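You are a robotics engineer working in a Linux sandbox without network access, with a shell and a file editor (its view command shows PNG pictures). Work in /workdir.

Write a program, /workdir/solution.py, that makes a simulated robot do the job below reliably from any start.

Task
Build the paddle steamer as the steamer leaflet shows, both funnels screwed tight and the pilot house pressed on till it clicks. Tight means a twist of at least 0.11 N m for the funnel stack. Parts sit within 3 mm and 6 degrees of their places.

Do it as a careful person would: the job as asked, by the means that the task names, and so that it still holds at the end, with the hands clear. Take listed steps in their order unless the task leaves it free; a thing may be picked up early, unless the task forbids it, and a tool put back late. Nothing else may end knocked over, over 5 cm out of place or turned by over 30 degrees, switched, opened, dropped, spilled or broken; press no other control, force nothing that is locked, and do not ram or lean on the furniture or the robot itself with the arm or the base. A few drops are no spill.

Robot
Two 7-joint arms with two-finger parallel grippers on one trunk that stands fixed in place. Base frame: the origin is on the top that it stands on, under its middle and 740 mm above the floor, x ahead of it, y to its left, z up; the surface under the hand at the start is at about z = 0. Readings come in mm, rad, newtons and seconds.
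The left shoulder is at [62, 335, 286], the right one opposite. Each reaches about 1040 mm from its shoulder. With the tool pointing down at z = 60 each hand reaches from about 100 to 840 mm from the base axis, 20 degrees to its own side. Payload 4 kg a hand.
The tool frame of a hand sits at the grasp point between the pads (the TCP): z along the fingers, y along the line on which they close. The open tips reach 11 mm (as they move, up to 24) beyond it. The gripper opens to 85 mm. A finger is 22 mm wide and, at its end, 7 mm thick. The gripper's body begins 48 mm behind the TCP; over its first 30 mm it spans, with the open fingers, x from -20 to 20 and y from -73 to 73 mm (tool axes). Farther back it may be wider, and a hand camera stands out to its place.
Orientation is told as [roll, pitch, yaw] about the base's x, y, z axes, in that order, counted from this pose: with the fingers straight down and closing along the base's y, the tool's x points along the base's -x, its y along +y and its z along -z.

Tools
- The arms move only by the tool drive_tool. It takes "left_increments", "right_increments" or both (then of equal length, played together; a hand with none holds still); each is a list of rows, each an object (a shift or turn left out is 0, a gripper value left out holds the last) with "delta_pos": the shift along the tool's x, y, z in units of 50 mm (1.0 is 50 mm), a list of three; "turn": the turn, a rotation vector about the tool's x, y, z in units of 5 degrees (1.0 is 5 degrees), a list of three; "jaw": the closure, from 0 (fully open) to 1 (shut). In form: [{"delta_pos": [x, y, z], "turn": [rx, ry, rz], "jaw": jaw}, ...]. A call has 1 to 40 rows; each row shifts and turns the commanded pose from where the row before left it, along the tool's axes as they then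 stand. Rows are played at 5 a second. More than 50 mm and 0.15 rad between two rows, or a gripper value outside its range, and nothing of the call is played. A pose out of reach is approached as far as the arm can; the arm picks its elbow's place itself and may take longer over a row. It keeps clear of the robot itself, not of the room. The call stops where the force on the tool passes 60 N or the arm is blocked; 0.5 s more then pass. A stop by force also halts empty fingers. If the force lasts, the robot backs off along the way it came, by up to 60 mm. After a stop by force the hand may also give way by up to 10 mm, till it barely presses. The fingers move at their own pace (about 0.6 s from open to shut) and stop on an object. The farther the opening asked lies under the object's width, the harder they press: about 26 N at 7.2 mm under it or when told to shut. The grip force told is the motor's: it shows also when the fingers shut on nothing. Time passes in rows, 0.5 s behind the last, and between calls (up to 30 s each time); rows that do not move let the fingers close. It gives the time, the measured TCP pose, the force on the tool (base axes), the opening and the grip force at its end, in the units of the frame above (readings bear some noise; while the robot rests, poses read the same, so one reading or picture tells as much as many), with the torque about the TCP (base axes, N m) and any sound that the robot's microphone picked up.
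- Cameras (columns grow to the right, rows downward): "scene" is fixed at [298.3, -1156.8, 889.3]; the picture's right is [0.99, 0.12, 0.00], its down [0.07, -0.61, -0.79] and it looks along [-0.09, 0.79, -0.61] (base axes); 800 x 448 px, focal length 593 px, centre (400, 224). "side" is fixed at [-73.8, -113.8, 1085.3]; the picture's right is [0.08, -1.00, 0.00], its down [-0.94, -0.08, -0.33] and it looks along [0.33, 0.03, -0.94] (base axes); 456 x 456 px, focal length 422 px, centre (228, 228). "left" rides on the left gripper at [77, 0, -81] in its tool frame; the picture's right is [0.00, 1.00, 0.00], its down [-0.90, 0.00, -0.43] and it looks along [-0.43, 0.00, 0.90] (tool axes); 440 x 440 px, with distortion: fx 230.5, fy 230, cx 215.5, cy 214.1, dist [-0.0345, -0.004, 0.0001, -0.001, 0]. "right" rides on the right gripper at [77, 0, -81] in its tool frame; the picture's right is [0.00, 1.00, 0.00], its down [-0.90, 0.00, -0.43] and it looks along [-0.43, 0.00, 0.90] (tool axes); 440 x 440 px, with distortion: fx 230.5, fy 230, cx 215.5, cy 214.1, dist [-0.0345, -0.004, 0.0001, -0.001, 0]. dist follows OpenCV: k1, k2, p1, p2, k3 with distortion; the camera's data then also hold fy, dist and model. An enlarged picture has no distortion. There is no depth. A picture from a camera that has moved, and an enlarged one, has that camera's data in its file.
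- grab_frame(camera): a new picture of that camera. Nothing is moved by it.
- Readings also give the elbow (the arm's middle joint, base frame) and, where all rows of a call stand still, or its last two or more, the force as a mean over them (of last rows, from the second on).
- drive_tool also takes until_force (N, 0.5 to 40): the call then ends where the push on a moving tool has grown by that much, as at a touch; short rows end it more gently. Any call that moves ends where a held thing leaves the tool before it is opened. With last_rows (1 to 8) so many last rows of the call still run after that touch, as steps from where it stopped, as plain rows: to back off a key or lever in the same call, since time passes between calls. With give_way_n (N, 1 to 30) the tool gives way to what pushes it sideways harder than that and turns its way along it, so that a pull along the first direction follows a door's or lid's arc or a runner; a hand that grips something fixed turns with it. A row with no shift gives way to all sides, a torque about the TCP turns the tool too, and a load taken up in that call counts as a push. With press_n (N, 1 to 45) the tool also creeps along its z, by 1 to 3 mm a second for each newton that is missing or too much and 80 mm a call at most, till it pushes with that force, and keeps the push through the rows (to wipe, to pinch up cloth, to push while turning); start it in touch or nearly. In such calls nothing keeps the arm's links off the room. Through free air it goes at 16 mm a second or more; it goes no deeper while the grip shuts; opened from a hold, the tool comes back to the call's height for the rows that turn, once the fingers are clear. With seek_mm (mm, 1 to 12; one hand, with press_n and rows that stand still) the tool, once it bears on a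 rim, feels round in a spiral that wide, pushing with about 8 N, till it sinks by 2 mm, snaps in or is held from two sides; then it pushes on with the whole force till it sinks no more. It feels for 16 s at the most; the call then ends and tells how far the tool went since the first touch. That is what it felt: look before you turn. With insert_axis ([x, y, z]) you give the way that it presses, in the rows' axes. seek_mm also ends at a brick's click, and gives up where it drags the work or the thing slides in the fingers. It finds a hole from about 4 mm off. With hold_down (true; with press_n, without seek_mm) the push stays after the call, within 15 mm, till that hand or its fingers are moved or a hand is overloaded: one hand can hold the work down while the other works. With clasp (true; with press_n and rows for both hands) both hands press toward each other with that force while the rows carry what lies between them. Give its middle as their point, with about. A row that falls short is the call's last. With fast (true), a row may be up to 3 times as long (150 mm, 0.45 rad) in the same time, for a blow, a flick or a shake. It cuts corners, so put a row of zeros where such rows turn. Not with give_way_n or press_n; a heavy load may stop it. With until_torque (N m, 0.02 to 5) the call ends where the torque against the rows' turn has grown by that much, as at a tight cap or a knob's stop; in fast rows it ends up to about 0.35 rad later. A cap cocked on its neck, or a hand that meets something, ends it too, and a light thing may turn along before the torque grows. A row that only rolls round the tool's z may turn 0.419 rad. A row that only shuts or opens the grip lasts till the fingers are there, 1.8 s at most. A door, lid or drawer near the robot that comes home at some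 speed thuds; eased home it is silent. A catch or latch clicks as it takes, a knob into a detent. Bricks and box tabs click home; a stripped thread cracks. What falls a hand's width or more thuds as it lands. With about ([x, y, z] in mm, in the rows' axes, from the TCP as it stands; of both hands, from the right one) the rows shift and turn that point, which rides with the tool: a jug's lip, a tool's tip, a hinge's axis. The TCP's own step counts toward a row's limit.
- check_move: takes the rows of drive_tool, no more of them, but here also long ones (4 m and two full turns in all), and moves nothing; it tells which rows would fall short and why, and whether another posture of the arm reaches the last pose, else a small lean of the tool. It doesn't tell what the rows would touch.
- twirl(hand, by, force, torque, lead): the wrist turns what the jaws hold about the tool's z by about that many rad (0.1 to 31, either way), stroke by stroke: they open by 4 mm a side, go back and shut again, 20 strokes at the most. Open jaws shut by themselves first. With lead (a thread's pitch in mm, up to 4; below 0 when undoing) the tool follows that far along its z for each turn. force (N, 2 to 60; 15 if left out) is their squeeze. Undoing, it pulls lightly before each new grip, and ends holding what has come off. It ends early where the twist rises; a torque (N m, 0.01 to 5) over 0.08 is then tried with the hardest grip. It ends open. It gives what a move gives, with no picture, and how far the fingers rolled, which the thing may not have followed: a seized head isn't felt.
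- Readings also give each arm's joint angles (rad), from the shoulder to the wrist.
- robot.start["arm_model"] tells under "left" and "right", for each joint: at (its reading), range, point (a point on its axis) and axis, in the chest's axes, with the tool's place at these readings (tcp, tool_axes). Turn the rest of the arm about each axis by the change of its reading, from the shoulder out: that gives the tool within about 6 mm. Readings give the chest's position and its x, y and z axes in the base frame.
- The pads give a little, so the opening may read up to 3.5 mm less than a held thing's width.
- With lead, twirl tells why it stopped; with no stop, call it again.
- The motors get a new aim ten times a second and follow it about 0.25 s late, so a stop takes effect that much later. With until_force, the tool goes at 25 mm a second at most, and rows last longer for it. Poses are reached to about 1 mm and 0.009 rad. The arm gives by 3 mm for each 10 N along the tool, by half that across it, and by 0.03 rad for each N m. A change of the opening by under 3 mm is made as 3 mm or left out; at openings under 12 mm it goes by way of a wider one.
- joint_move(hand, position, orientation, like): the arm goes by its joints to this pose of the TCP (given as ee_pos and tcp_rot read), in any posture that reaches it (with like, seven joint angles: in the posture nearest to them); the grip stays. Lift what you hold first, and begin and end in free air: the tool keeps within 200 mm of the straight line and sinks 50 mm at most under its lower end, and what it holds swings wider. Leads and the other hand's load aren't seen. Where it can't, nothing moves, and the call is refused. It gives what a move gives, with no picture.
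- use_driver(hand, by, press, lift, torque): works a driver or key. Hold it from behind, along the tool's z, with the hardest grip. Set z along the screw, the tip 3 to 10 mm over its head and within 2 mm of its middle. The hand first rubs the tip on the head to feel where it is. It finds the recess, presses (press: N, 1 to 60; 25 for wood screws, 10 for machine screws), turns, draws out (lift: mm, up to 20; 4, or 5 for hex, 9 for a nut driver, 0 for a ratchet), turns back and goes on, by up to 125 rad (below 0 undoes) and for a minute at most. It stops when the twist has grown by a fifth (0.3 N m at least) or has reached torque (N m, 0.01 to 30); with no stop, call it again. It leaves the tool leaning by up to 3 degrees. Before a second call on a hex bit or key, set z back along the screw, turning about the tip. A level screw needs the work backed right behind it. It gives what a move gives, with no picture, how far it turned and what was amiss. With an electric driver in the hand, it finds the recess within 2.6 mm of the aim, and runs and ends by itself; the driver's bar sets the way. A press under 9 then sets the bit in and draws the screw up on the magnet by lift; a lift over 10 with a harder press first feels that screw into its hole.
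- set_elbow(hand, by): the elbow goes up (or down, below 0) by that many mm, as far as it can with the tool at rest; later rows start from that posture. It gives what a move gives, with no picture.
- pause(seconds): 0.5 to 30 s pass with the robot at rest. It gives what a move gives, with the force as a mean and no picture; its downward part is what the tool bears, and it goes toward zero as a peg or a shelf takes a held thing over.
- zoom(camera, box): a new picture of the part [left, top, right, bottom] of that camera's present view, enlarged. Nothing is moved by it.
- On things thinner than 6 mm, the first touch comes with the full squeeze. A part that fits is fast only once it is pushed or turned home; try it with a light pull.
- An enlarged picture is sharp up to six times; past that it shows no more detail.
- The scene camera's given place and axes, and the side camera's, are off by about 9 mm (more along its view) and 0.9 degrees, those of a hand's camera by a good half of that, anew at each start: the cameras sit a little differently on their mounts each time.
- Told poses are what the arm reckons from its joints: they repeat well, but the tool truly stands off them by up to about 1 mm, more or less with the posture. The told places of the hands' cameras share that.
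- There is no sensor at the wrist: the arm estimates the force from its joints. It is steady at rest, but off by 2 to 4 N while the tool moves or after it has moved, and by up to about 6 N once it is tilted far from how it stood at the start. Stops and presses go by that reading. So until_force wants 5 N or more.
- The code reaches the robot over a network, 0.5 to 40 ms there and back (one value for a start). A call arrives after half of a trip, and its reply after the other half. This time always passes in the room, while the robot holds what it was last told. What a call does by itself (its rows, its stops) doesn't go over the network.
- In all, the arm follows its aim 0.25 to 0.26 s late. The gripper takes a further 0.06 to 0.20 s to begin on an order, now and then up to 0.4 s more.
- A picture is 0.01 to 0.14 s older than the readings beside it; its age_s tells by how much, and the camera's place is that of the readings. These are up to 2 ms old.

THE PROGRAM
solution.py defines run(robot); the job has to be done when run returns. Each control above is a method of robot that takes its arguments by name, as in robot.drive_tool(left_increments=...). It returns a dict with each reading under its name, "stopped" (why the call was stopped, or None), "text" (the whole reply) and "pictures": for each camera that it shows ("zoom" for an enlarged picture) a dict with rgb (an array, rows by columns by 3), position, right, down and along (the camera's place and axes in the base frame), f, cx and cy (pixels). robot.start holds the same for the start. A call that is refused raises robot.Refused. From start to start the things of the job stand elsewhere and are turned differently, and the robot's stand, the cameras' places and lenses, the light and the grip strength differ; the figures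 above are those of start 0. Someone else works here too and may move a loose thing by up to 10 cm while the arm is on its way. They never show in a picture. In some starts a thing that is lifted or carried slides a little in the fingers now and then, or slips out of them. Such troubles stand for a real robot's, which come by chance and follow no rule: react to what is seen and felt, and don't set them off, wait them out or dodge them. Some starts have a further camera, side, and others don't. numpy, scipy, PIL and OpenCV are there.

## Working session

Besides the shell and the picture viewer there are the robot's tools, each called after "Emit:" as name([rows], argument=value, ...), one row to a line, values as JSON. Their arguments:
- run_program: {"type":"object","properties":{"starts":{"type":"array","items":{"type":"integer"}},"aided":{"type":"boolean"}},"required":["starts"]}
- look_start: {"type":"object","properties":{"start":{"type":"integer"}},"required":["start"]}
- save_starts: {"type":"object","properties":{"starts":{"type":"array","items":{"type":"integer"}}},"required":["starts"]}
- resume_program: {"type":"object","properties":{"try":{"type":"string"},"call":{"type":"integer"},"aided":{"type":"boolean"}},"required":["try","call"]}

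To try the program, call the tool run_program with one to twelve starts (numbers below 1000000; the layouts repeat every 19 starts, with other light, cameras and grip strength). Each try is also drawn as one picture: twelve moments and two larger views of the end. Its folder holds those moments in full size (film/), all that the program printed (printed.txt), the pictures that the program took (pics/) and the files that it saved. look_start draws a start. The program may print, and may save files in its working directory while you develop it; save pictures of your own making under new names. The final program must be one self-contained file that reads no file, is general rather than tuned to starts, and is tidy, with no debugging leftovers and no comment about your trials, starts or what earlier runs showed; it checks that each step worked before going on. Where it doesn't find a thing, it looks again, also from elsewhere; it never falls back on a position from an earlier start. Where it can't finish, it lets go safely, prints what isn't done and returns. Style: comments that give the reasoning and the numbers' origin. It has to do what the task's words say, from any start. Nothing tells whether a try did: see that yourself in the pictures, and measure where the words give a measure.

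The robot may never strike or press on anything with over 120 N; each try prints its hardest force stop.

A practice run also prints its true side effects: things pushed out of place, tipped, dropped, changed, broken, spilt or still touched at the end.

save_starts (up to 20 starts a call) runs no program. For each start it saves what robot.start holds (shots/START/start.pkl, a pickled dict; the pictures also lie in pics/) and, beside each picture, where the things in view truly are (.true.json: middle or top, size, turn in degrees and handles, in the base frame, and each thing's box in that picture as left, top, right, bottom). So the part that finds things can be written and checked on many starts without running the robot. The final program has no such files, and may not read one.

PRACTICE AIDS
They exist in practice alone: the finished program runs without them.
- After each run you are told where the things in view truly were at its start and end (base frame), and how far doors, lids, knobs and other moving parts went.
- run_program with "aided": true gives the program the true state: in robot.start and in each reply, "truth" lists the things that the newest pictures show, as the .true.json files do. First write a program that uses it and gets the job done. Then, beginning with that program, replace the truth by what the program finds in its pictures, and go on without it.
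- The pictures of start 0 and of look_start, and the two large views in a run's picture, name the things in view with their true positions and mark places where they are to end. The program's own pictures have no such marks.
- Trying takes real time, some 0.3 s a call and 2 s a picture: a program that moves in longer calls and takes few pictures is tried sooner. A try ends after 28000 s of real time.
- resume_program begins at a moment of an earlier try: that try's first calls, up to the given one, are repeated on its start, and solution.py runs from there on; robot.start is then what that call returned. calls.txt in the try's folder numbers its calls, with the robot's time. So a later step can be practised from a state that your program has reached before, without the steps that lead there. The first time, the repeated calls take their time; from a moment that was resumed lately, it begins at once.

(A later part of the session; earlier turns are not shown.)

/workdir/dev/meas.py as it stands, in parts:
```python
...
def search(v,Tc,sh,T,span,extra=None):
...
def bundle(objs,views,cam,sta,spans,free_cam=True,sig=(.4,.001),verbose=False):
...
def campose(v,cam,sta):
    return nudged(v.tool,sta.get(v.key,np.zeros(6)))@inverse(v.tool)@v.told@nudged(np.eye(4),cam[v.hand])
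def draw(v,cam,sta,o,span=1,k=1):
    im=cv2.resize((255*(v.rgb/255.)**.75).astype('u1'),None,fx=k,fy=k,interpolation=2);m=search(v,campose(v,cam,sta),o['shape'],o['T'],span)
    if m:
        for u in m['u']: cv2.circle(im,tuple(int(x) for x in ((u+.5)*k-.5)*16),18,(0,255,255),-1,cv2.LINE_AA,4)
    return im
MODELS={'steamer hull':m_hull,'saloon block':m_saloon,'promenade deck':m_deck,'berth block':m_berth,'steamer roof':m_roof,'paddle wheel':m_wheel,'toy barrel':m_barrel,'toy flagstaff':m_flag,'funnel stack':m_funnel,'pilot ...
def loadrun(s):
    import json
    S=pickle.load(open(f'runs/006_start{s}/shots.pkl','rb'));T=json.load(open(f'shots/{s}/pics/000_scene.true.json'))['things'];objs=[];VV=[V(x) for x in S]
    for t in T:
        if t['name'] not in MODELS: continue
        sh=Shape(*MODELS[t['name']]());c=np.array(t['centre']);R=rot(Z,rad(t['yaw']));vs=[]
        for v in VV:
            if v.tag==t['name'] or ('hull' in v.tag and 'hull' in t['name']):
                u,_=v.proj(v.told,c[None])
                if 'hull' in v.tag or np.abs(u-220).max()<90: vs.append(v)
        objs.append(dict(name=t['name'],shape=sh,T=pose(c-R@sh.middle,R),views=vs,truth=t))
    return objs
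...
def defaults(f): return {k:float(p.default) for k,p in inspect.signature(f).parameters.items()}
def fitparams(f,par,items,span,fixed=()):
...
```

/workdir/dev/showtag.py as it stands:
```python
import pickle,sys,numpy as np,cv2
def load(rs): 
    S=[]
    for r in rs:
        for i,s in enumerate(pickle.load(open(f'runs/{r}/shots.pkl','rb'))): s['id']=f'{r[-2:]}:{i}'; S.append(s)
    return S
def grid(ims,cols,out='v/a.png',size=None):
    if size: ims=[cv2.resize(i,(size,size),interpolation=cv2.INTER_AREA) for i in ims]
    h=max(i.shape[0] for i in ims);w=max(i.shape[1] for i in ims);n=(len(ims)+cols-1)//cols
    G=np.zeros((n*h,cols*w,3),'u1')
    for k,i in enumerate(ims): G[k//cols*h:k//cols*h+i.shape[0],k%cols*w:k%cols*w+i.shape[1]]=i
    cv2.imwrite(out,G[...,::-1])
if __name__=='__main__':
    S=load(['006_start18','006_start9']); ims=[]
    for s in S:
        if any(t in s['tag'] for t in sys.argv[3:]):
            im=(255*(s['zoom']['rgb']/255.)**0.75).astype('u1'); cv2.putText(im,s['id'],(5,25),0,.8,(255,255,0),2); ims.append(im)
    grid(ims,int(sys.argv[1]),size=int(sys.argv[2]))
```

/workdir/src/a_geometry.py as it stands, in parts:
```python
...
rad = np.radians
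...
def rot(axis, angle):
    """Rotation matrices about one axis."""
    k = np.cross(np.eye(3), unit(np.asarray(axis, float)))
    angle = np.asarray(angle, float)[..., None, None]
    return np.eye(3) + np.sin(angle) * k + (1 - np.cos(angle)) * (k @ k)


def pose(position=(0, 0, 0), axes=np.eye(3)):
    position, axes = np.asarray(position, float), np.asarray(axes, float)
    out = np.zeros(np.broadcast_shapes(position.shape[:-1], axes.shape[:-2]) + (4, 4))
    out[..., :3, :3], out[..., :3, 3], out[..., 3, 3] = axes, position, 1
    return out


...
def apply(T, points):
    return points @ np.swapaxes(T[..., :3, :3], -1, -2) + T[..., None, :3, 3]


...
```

View /workdir/v/a.png

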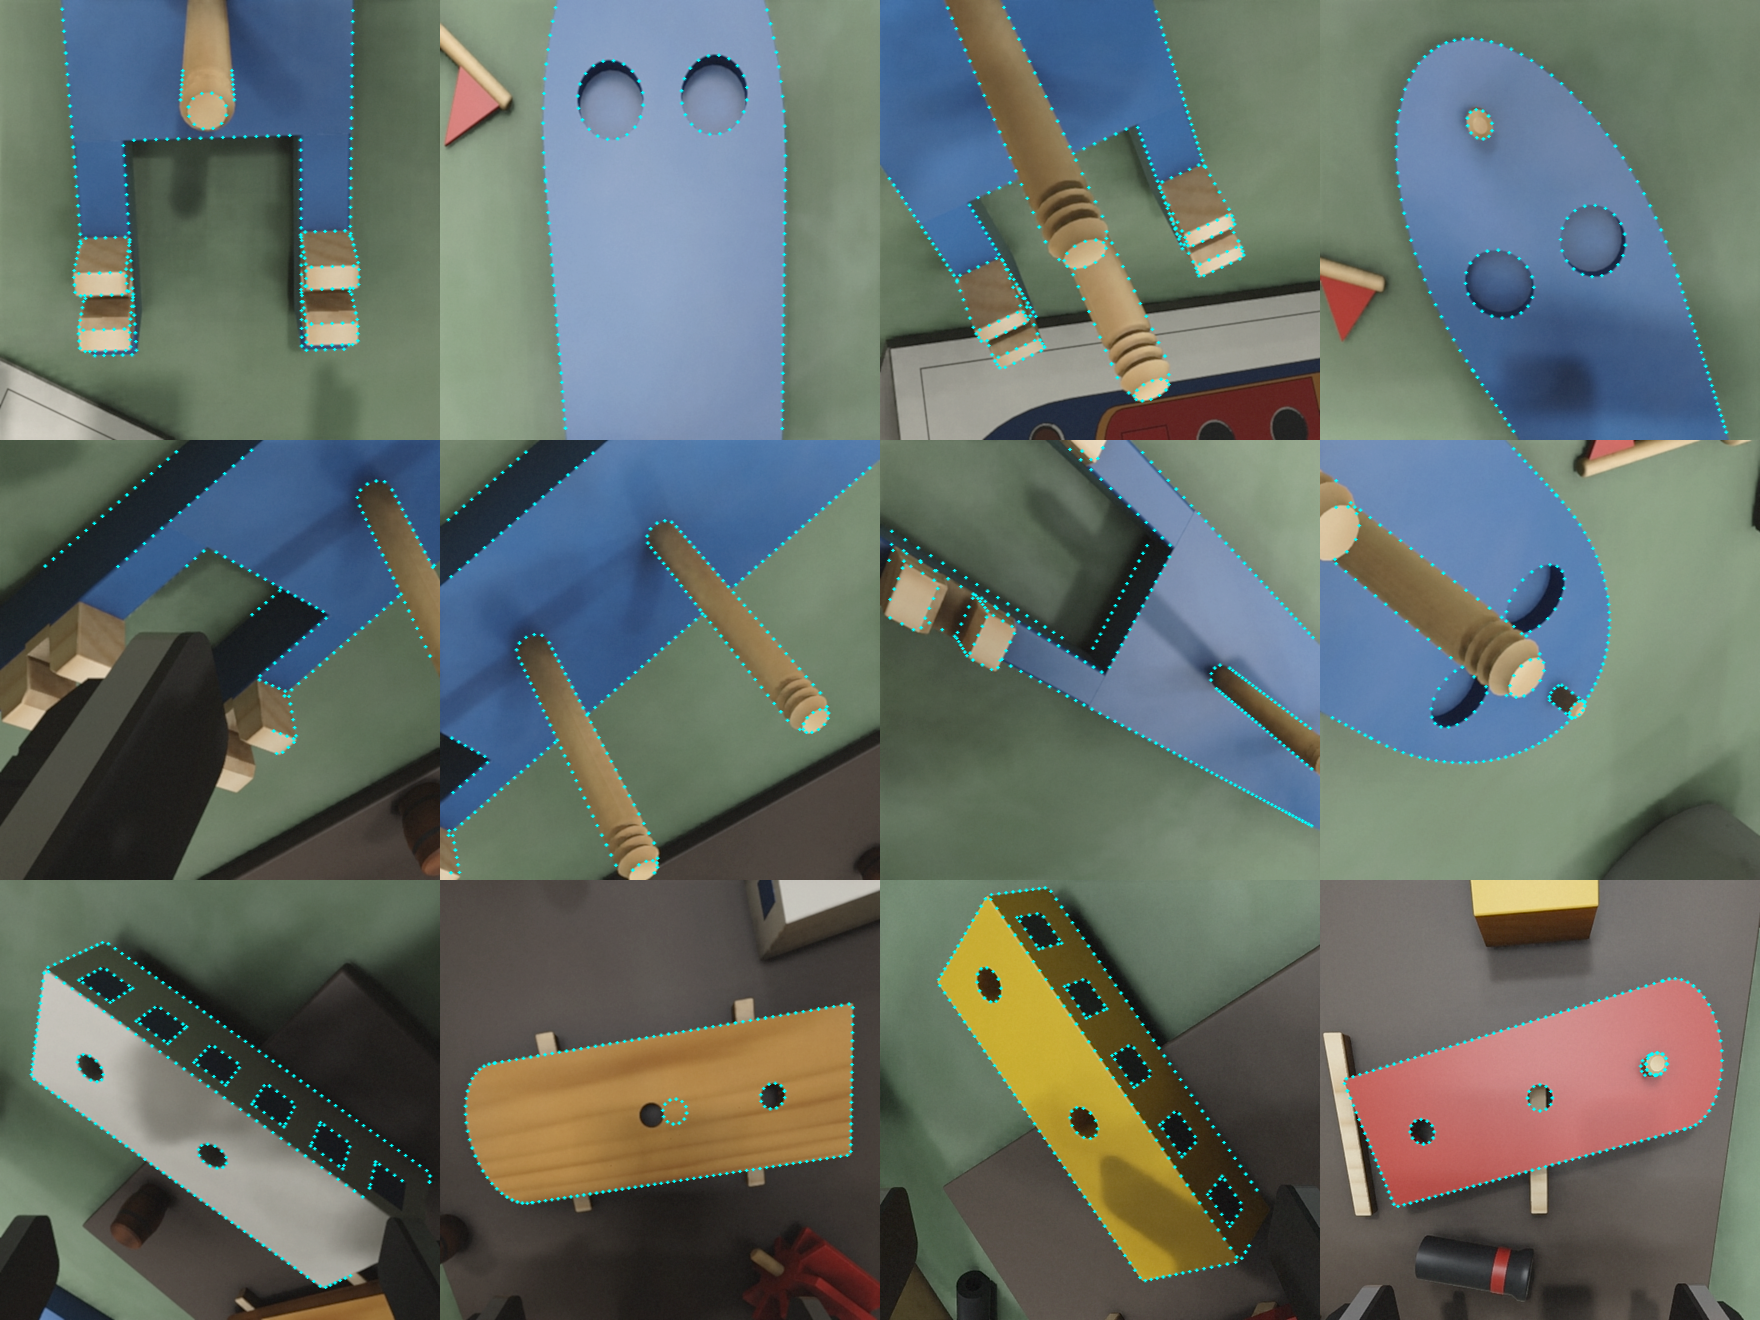

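```bash
cd /workdir; cat > dev/m3.py <<'E'
exec(open('dev/meas.py').read())
PAR,Q=pickle.load(open('dev/m2.pkl','rb'))
SM=('paddle wheel','toy barrel','toy flagstaff','funnel stack','pilot house')
items={n:[] for n in SM}
def score(o,cam,sta,span):
    t=0
    for v in o['views']:
        m=search(v,campose(v,cam,sta),o['shape'],o['T'],span)
        if m: t+=(m['w']*np.exp(-.5*(m['r']/(span/2))**2)).mean()
    return t
for s in (9,18):
    objs=loadrun(s);_,cam,sta=Q[s]
    for o in objs:
        if o['name'] not in SM: continue
        o['views']=[v for v in o['views'] if not(v.rgb[...,0].mean()>1.5*v.rgb[...,2].mean() and 'wheel' not in v.tag and 'barrel' not in v.tag)]
        t=o['truth'];c=np.array(t['centre'])
        if t['tilt']>30:
            hy=[rot(Z,rad(a))@rot(Y,rad(t['tilt']))@rot(Z,rad(b)) for a in range(0,360,8) for b in ((90,-90,70,-70,110,-110) if 'flag' in o['name'] else (0,))]
        else: hy=[rot(Z,rad(t['yaw']+a)) for a in ((0,180) if 'flag' in o['name'] else (0,))]
        sc=[]
        for R in hy: o['T']=pose(c-R@o['shape'].middle,R);sc.append(score(o,cam,sta,2.))
        R=hy[int(np.argmax(sc))];o['T']=pose(c-R@o['shape'].middle,R)
        bundle([o],None,dict(cam),sta,[3,3,2,2,1.5,1.5],free_cam=False,sig=(.3,.0005));items[o['name']].append((o,cam,sta))
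ims=[]
for n in SM:
    par=defaults(MODELS[n])
    for span in (2.5,2,2,1.5,1.5,1,1,1,.7,.7):
        fitparams(MODELS[n],par,items[n],span,fixed=('H',))
        for o,cam,sta in items[n]: bundle([o],None,dict(cam),sta,[span],free_cam=False,sig=(.4,.0005))
    PAR[n]=par;print(n,{k:round(float(v),2) for k,v in par.items()})
    for o,cam,sta in items[n]: print('  ',round(o['med'],3),apply(o['T'],o['shape'].middle[None]),Rotation.from_matrix(o['T'][:3,:3]).as_euler('ZYZ',degrees=True),o['truth']['centre'],o['truth']['yaw'],o['truth']['tilt'])
    for o,cam,sta in (items[n][0],items[n][-1]): ims+=[draw(v,cam,sta,o) for v in o['views'][:3:2]]
grid(ims,5,size=360)
pickle.dump((PAR,{n:[(o['T'],o['truth']) for o,_,_ in items[n]] for n in SM}),open('dev/m3.pkl','wb'))
E
time python3 dev/m3.py 2>&1 | grep -v Warn
```

```text
Traceback (most recent call last):
  File "/workdir/dev/m3.py", line 23, in <module>
    bundle([o],None,dict(cam),sta,[3,3,2,2,1.5,1.5],free_cam=False,sig=(.3,.0005));items[o['name']].append((o,cam,sta))
    ~~~~~~^^^^^^^^^^^^^^^^^^^^^^^^^^^^^^^^^^^^^^^^^^^^^^^^^^^^^^^^^^^^^^^^^^^^^^^^
  File "<string>", line 44, in bundle
ValueError: need at least one array to concatenate
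real	0m7.200s
user	0m6.847s
sys	0m0.505s
```

View /workdir/v/a.png

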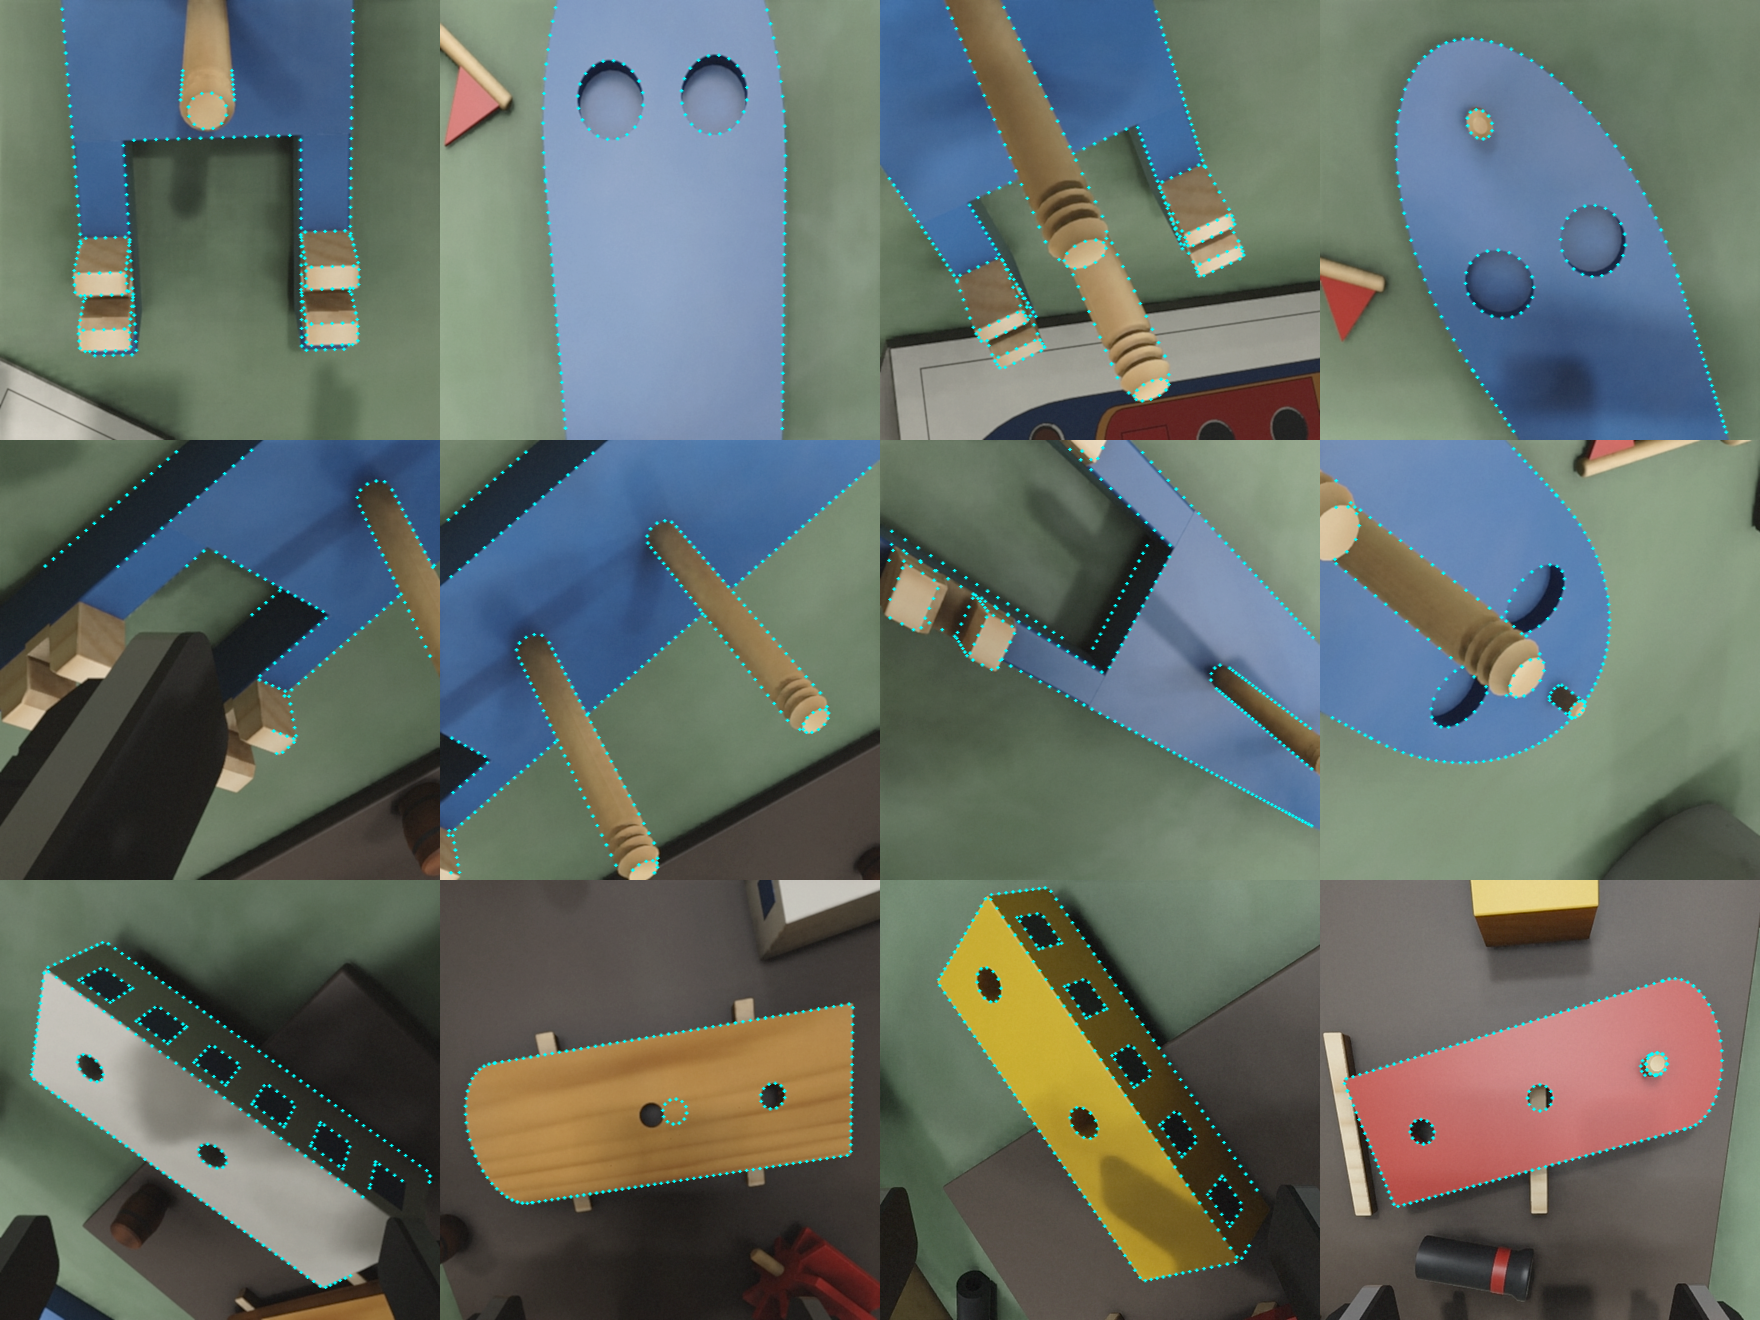

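```bash
cd /workdir; sed -i "s/if not(v.rgb\[...,0\].mean()>1.5\*v.rgb\[...,2\].mean() and 'wheel' not in v.tag and 'barrel' not in v.tag)\]/if not(s==9 and v.rgb[...,0].mean()>1.6*v.rgb[...,2].mean() and ('funnel' in v.tag or 'house' in v.tag))]/" dev/m3.py; sed -i 's/np.abs(u-220).max()<90/np.abs(u-220).max()<150/' dev/meas.py; time python3 dev/m3.py 2>&1 | grep -v Warn
```

```text
paddle wheel {'R': 24.88, 't': 1.88, 'w': 21.91, 'hub': 12.22, 'ar': 2.96, 'al': 38.1, 'atr': 2.12}
   0.085 [[398.53 539.8   32.92]] [ 15.34   0.04 127.93] [397.0, 540.0, 33.0] 143.0 0
   0.076 [[439.58 540.65  32.35]] [  8.42   0.07 -20.07] [439.0, 539.0, 33.0] -12.0 0
toy barrel {'re': 8.51, 'r1': 9.42, 'h0': 5.95, 'h1': 8.07, 'r2': 10.07, 'r3': 10.66, 'rm': 11.43, 'rh0': 10.12, 'rh1': 10.68, 'z1': 14.07}
   0.058 [[201.25 422.21  23.73]] [-107.24    0.08   67.24] [200.0, 422.0, 24.0] -40.0 0
   0.067 [[372.41 357.02  23.94]] [24.84  0.12 23.16] [371.0, 357.0, 24.0] 48.0 0
   0.035 [[220.52 362.5   10.5 ]] [83.01 90.07 -0.12] [220.0, 361.0, 11.0] 173.0 90
   0.028 [[492.26 380.08  10.76]] [ 3.   89.77 -0.02] [491.0, 379.0, 11.0] -87.0 90
toy flagstaff {'r': 6.99, 'h': 16.02, 'h2': 19.19, 'r2': 2.45, 'pr': 2.45, 'H': 70.0, 'f0': 52.5, 'f1': 68.0, 'fl': 23.72, 't': 0.98, 'hr': 3.24, 'ptr': 2.37}
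   0.04 [[253.7    7.28   4.26]] [78.55 94.65 95.99] [254.0, 6.0, 5.0] 168.0 95
   0.045 [[286.39 -97.66  42.45]] [24.27  0.1  -0.72] [287.0, -97.0, 44.0] 23.0 0
funnel stack {'r': 11.02, 'b0': 36.07, 'b1': 42.17, 'rb': 11.15, 'f0': 42.2, 'f1': 49.84, 'rc': 12.96, 'f2': 52.2, 'rt': 12.62, 'H': 53.0, 'hr': 5.34}
   0.034 [[ 266.91 -350.78   11.07]] [-49.18  86.73   0.05] [267.0, -352.0, 12.0] 49.0 87
   0.036 [[ 385.12 -154.99   20.47]] [80.57 86.41 -0.04] [385.0, -156.0, 21.0] 179.0 87
   0.023 [[ 265.88 -153.46   20.01]] [44.48 87.54  0.12] [266.0, -153.0, 21.0] -136.0 88
   0.03 [[221.53 -92.85  20.06]] [-145.51   87.37    0.07] [222.0, -92.0, 21.0] 34.0 88
pilot house {'w': 13.0, 'h': 25.62, 'W': 14.8, 'H': 30.0, 'ww': 9.07, 'z0': 11.79, 'z1': 22.02, 'hr': 4.93}
   0.049 [[ 409.78 -330.14   13.39]] [-97.81  85.53  -0.33] [410.0, -331.0, 14.0] -8.0 86
   0.054 [[359.38 -91.02  22.92]] [-107.46    0.08   81.02] [360.0, -90.0, 24.0] -26.0 0
real	0m19.333s
user	0m18.758s
sys	0m0.471s
```

```bash
cd /workdir; python3 -c "
from PIL import Image
i=Image.open('v/a.png');i.resize((1400,1120),Image.LANCZOS).save('v/a.png')"
```

```text
(no output)
```

View /workdir/v/a.png

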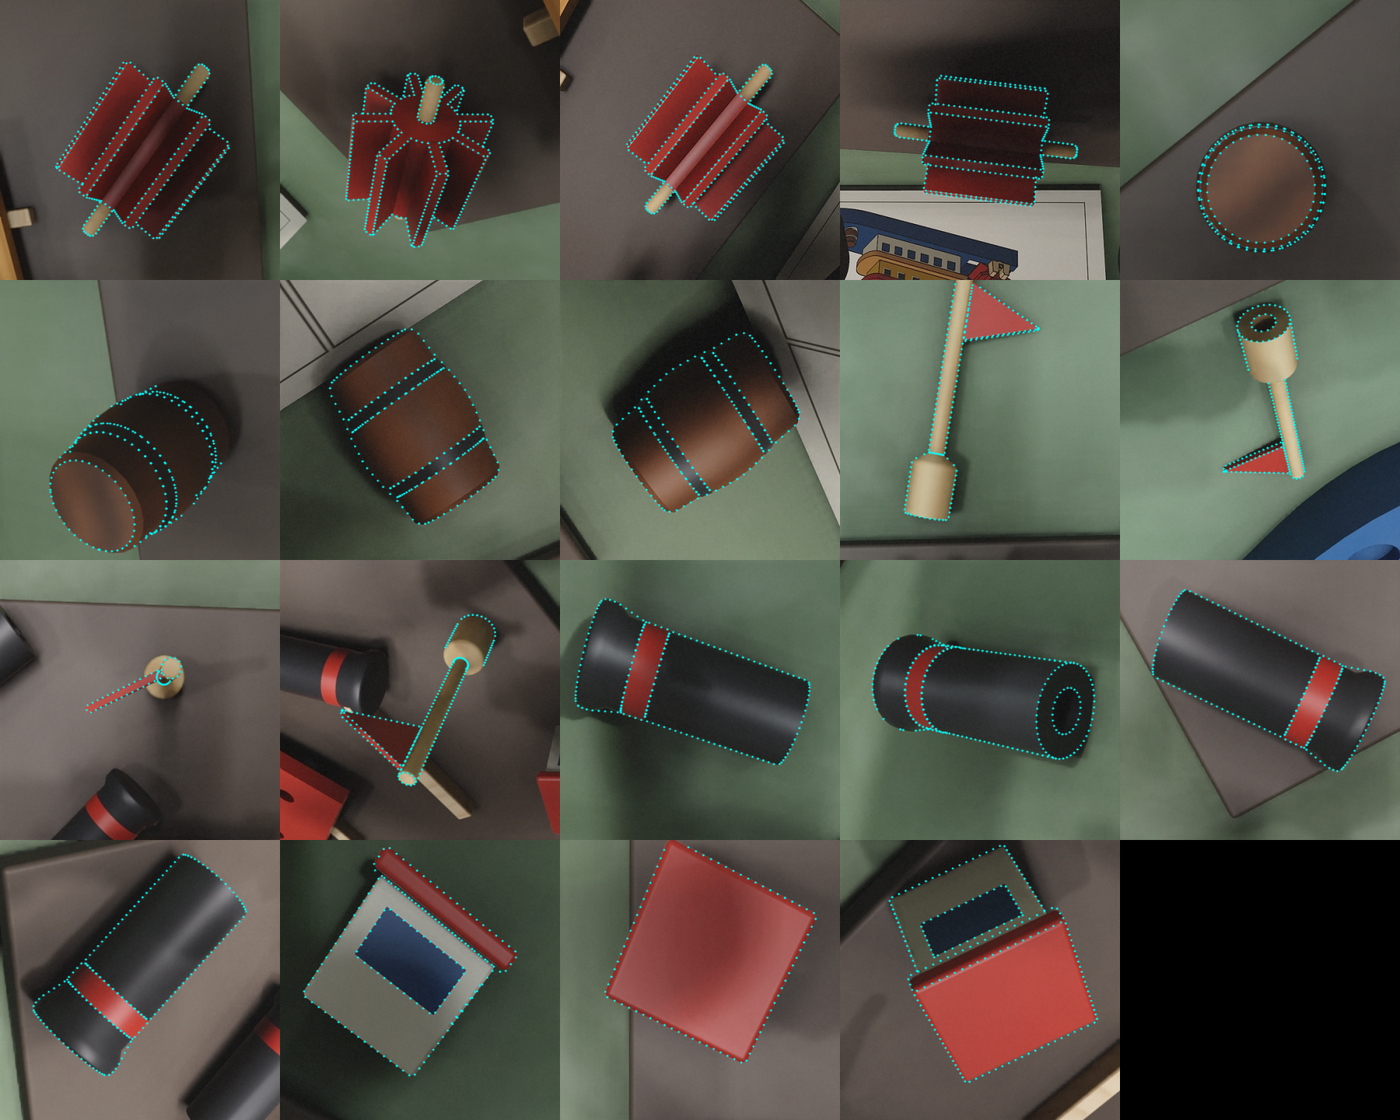

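```bash
cd /workdir; python3 -c "
from PIL import Image
import glob
f=sorted(glob.glob('runs/003_start0/pics/*zoom.png'))
a=Image.open(f[7]).rotate(180).crop((20,130,200,310)).resize((540,540),Image.LANCZOS)
b=Image.open(f[9]).rotate(180).crop((80,120,260,300)).resize((540,540),Image.LANCZOS)
im=Image.new('RGB',(1080,540));im.paste(a,(0,0));im.paste(b,(540,0));im.point(lambda v:255*(v/255)**0.6).save('v/a.png')
"
```

```text
(no output)
```

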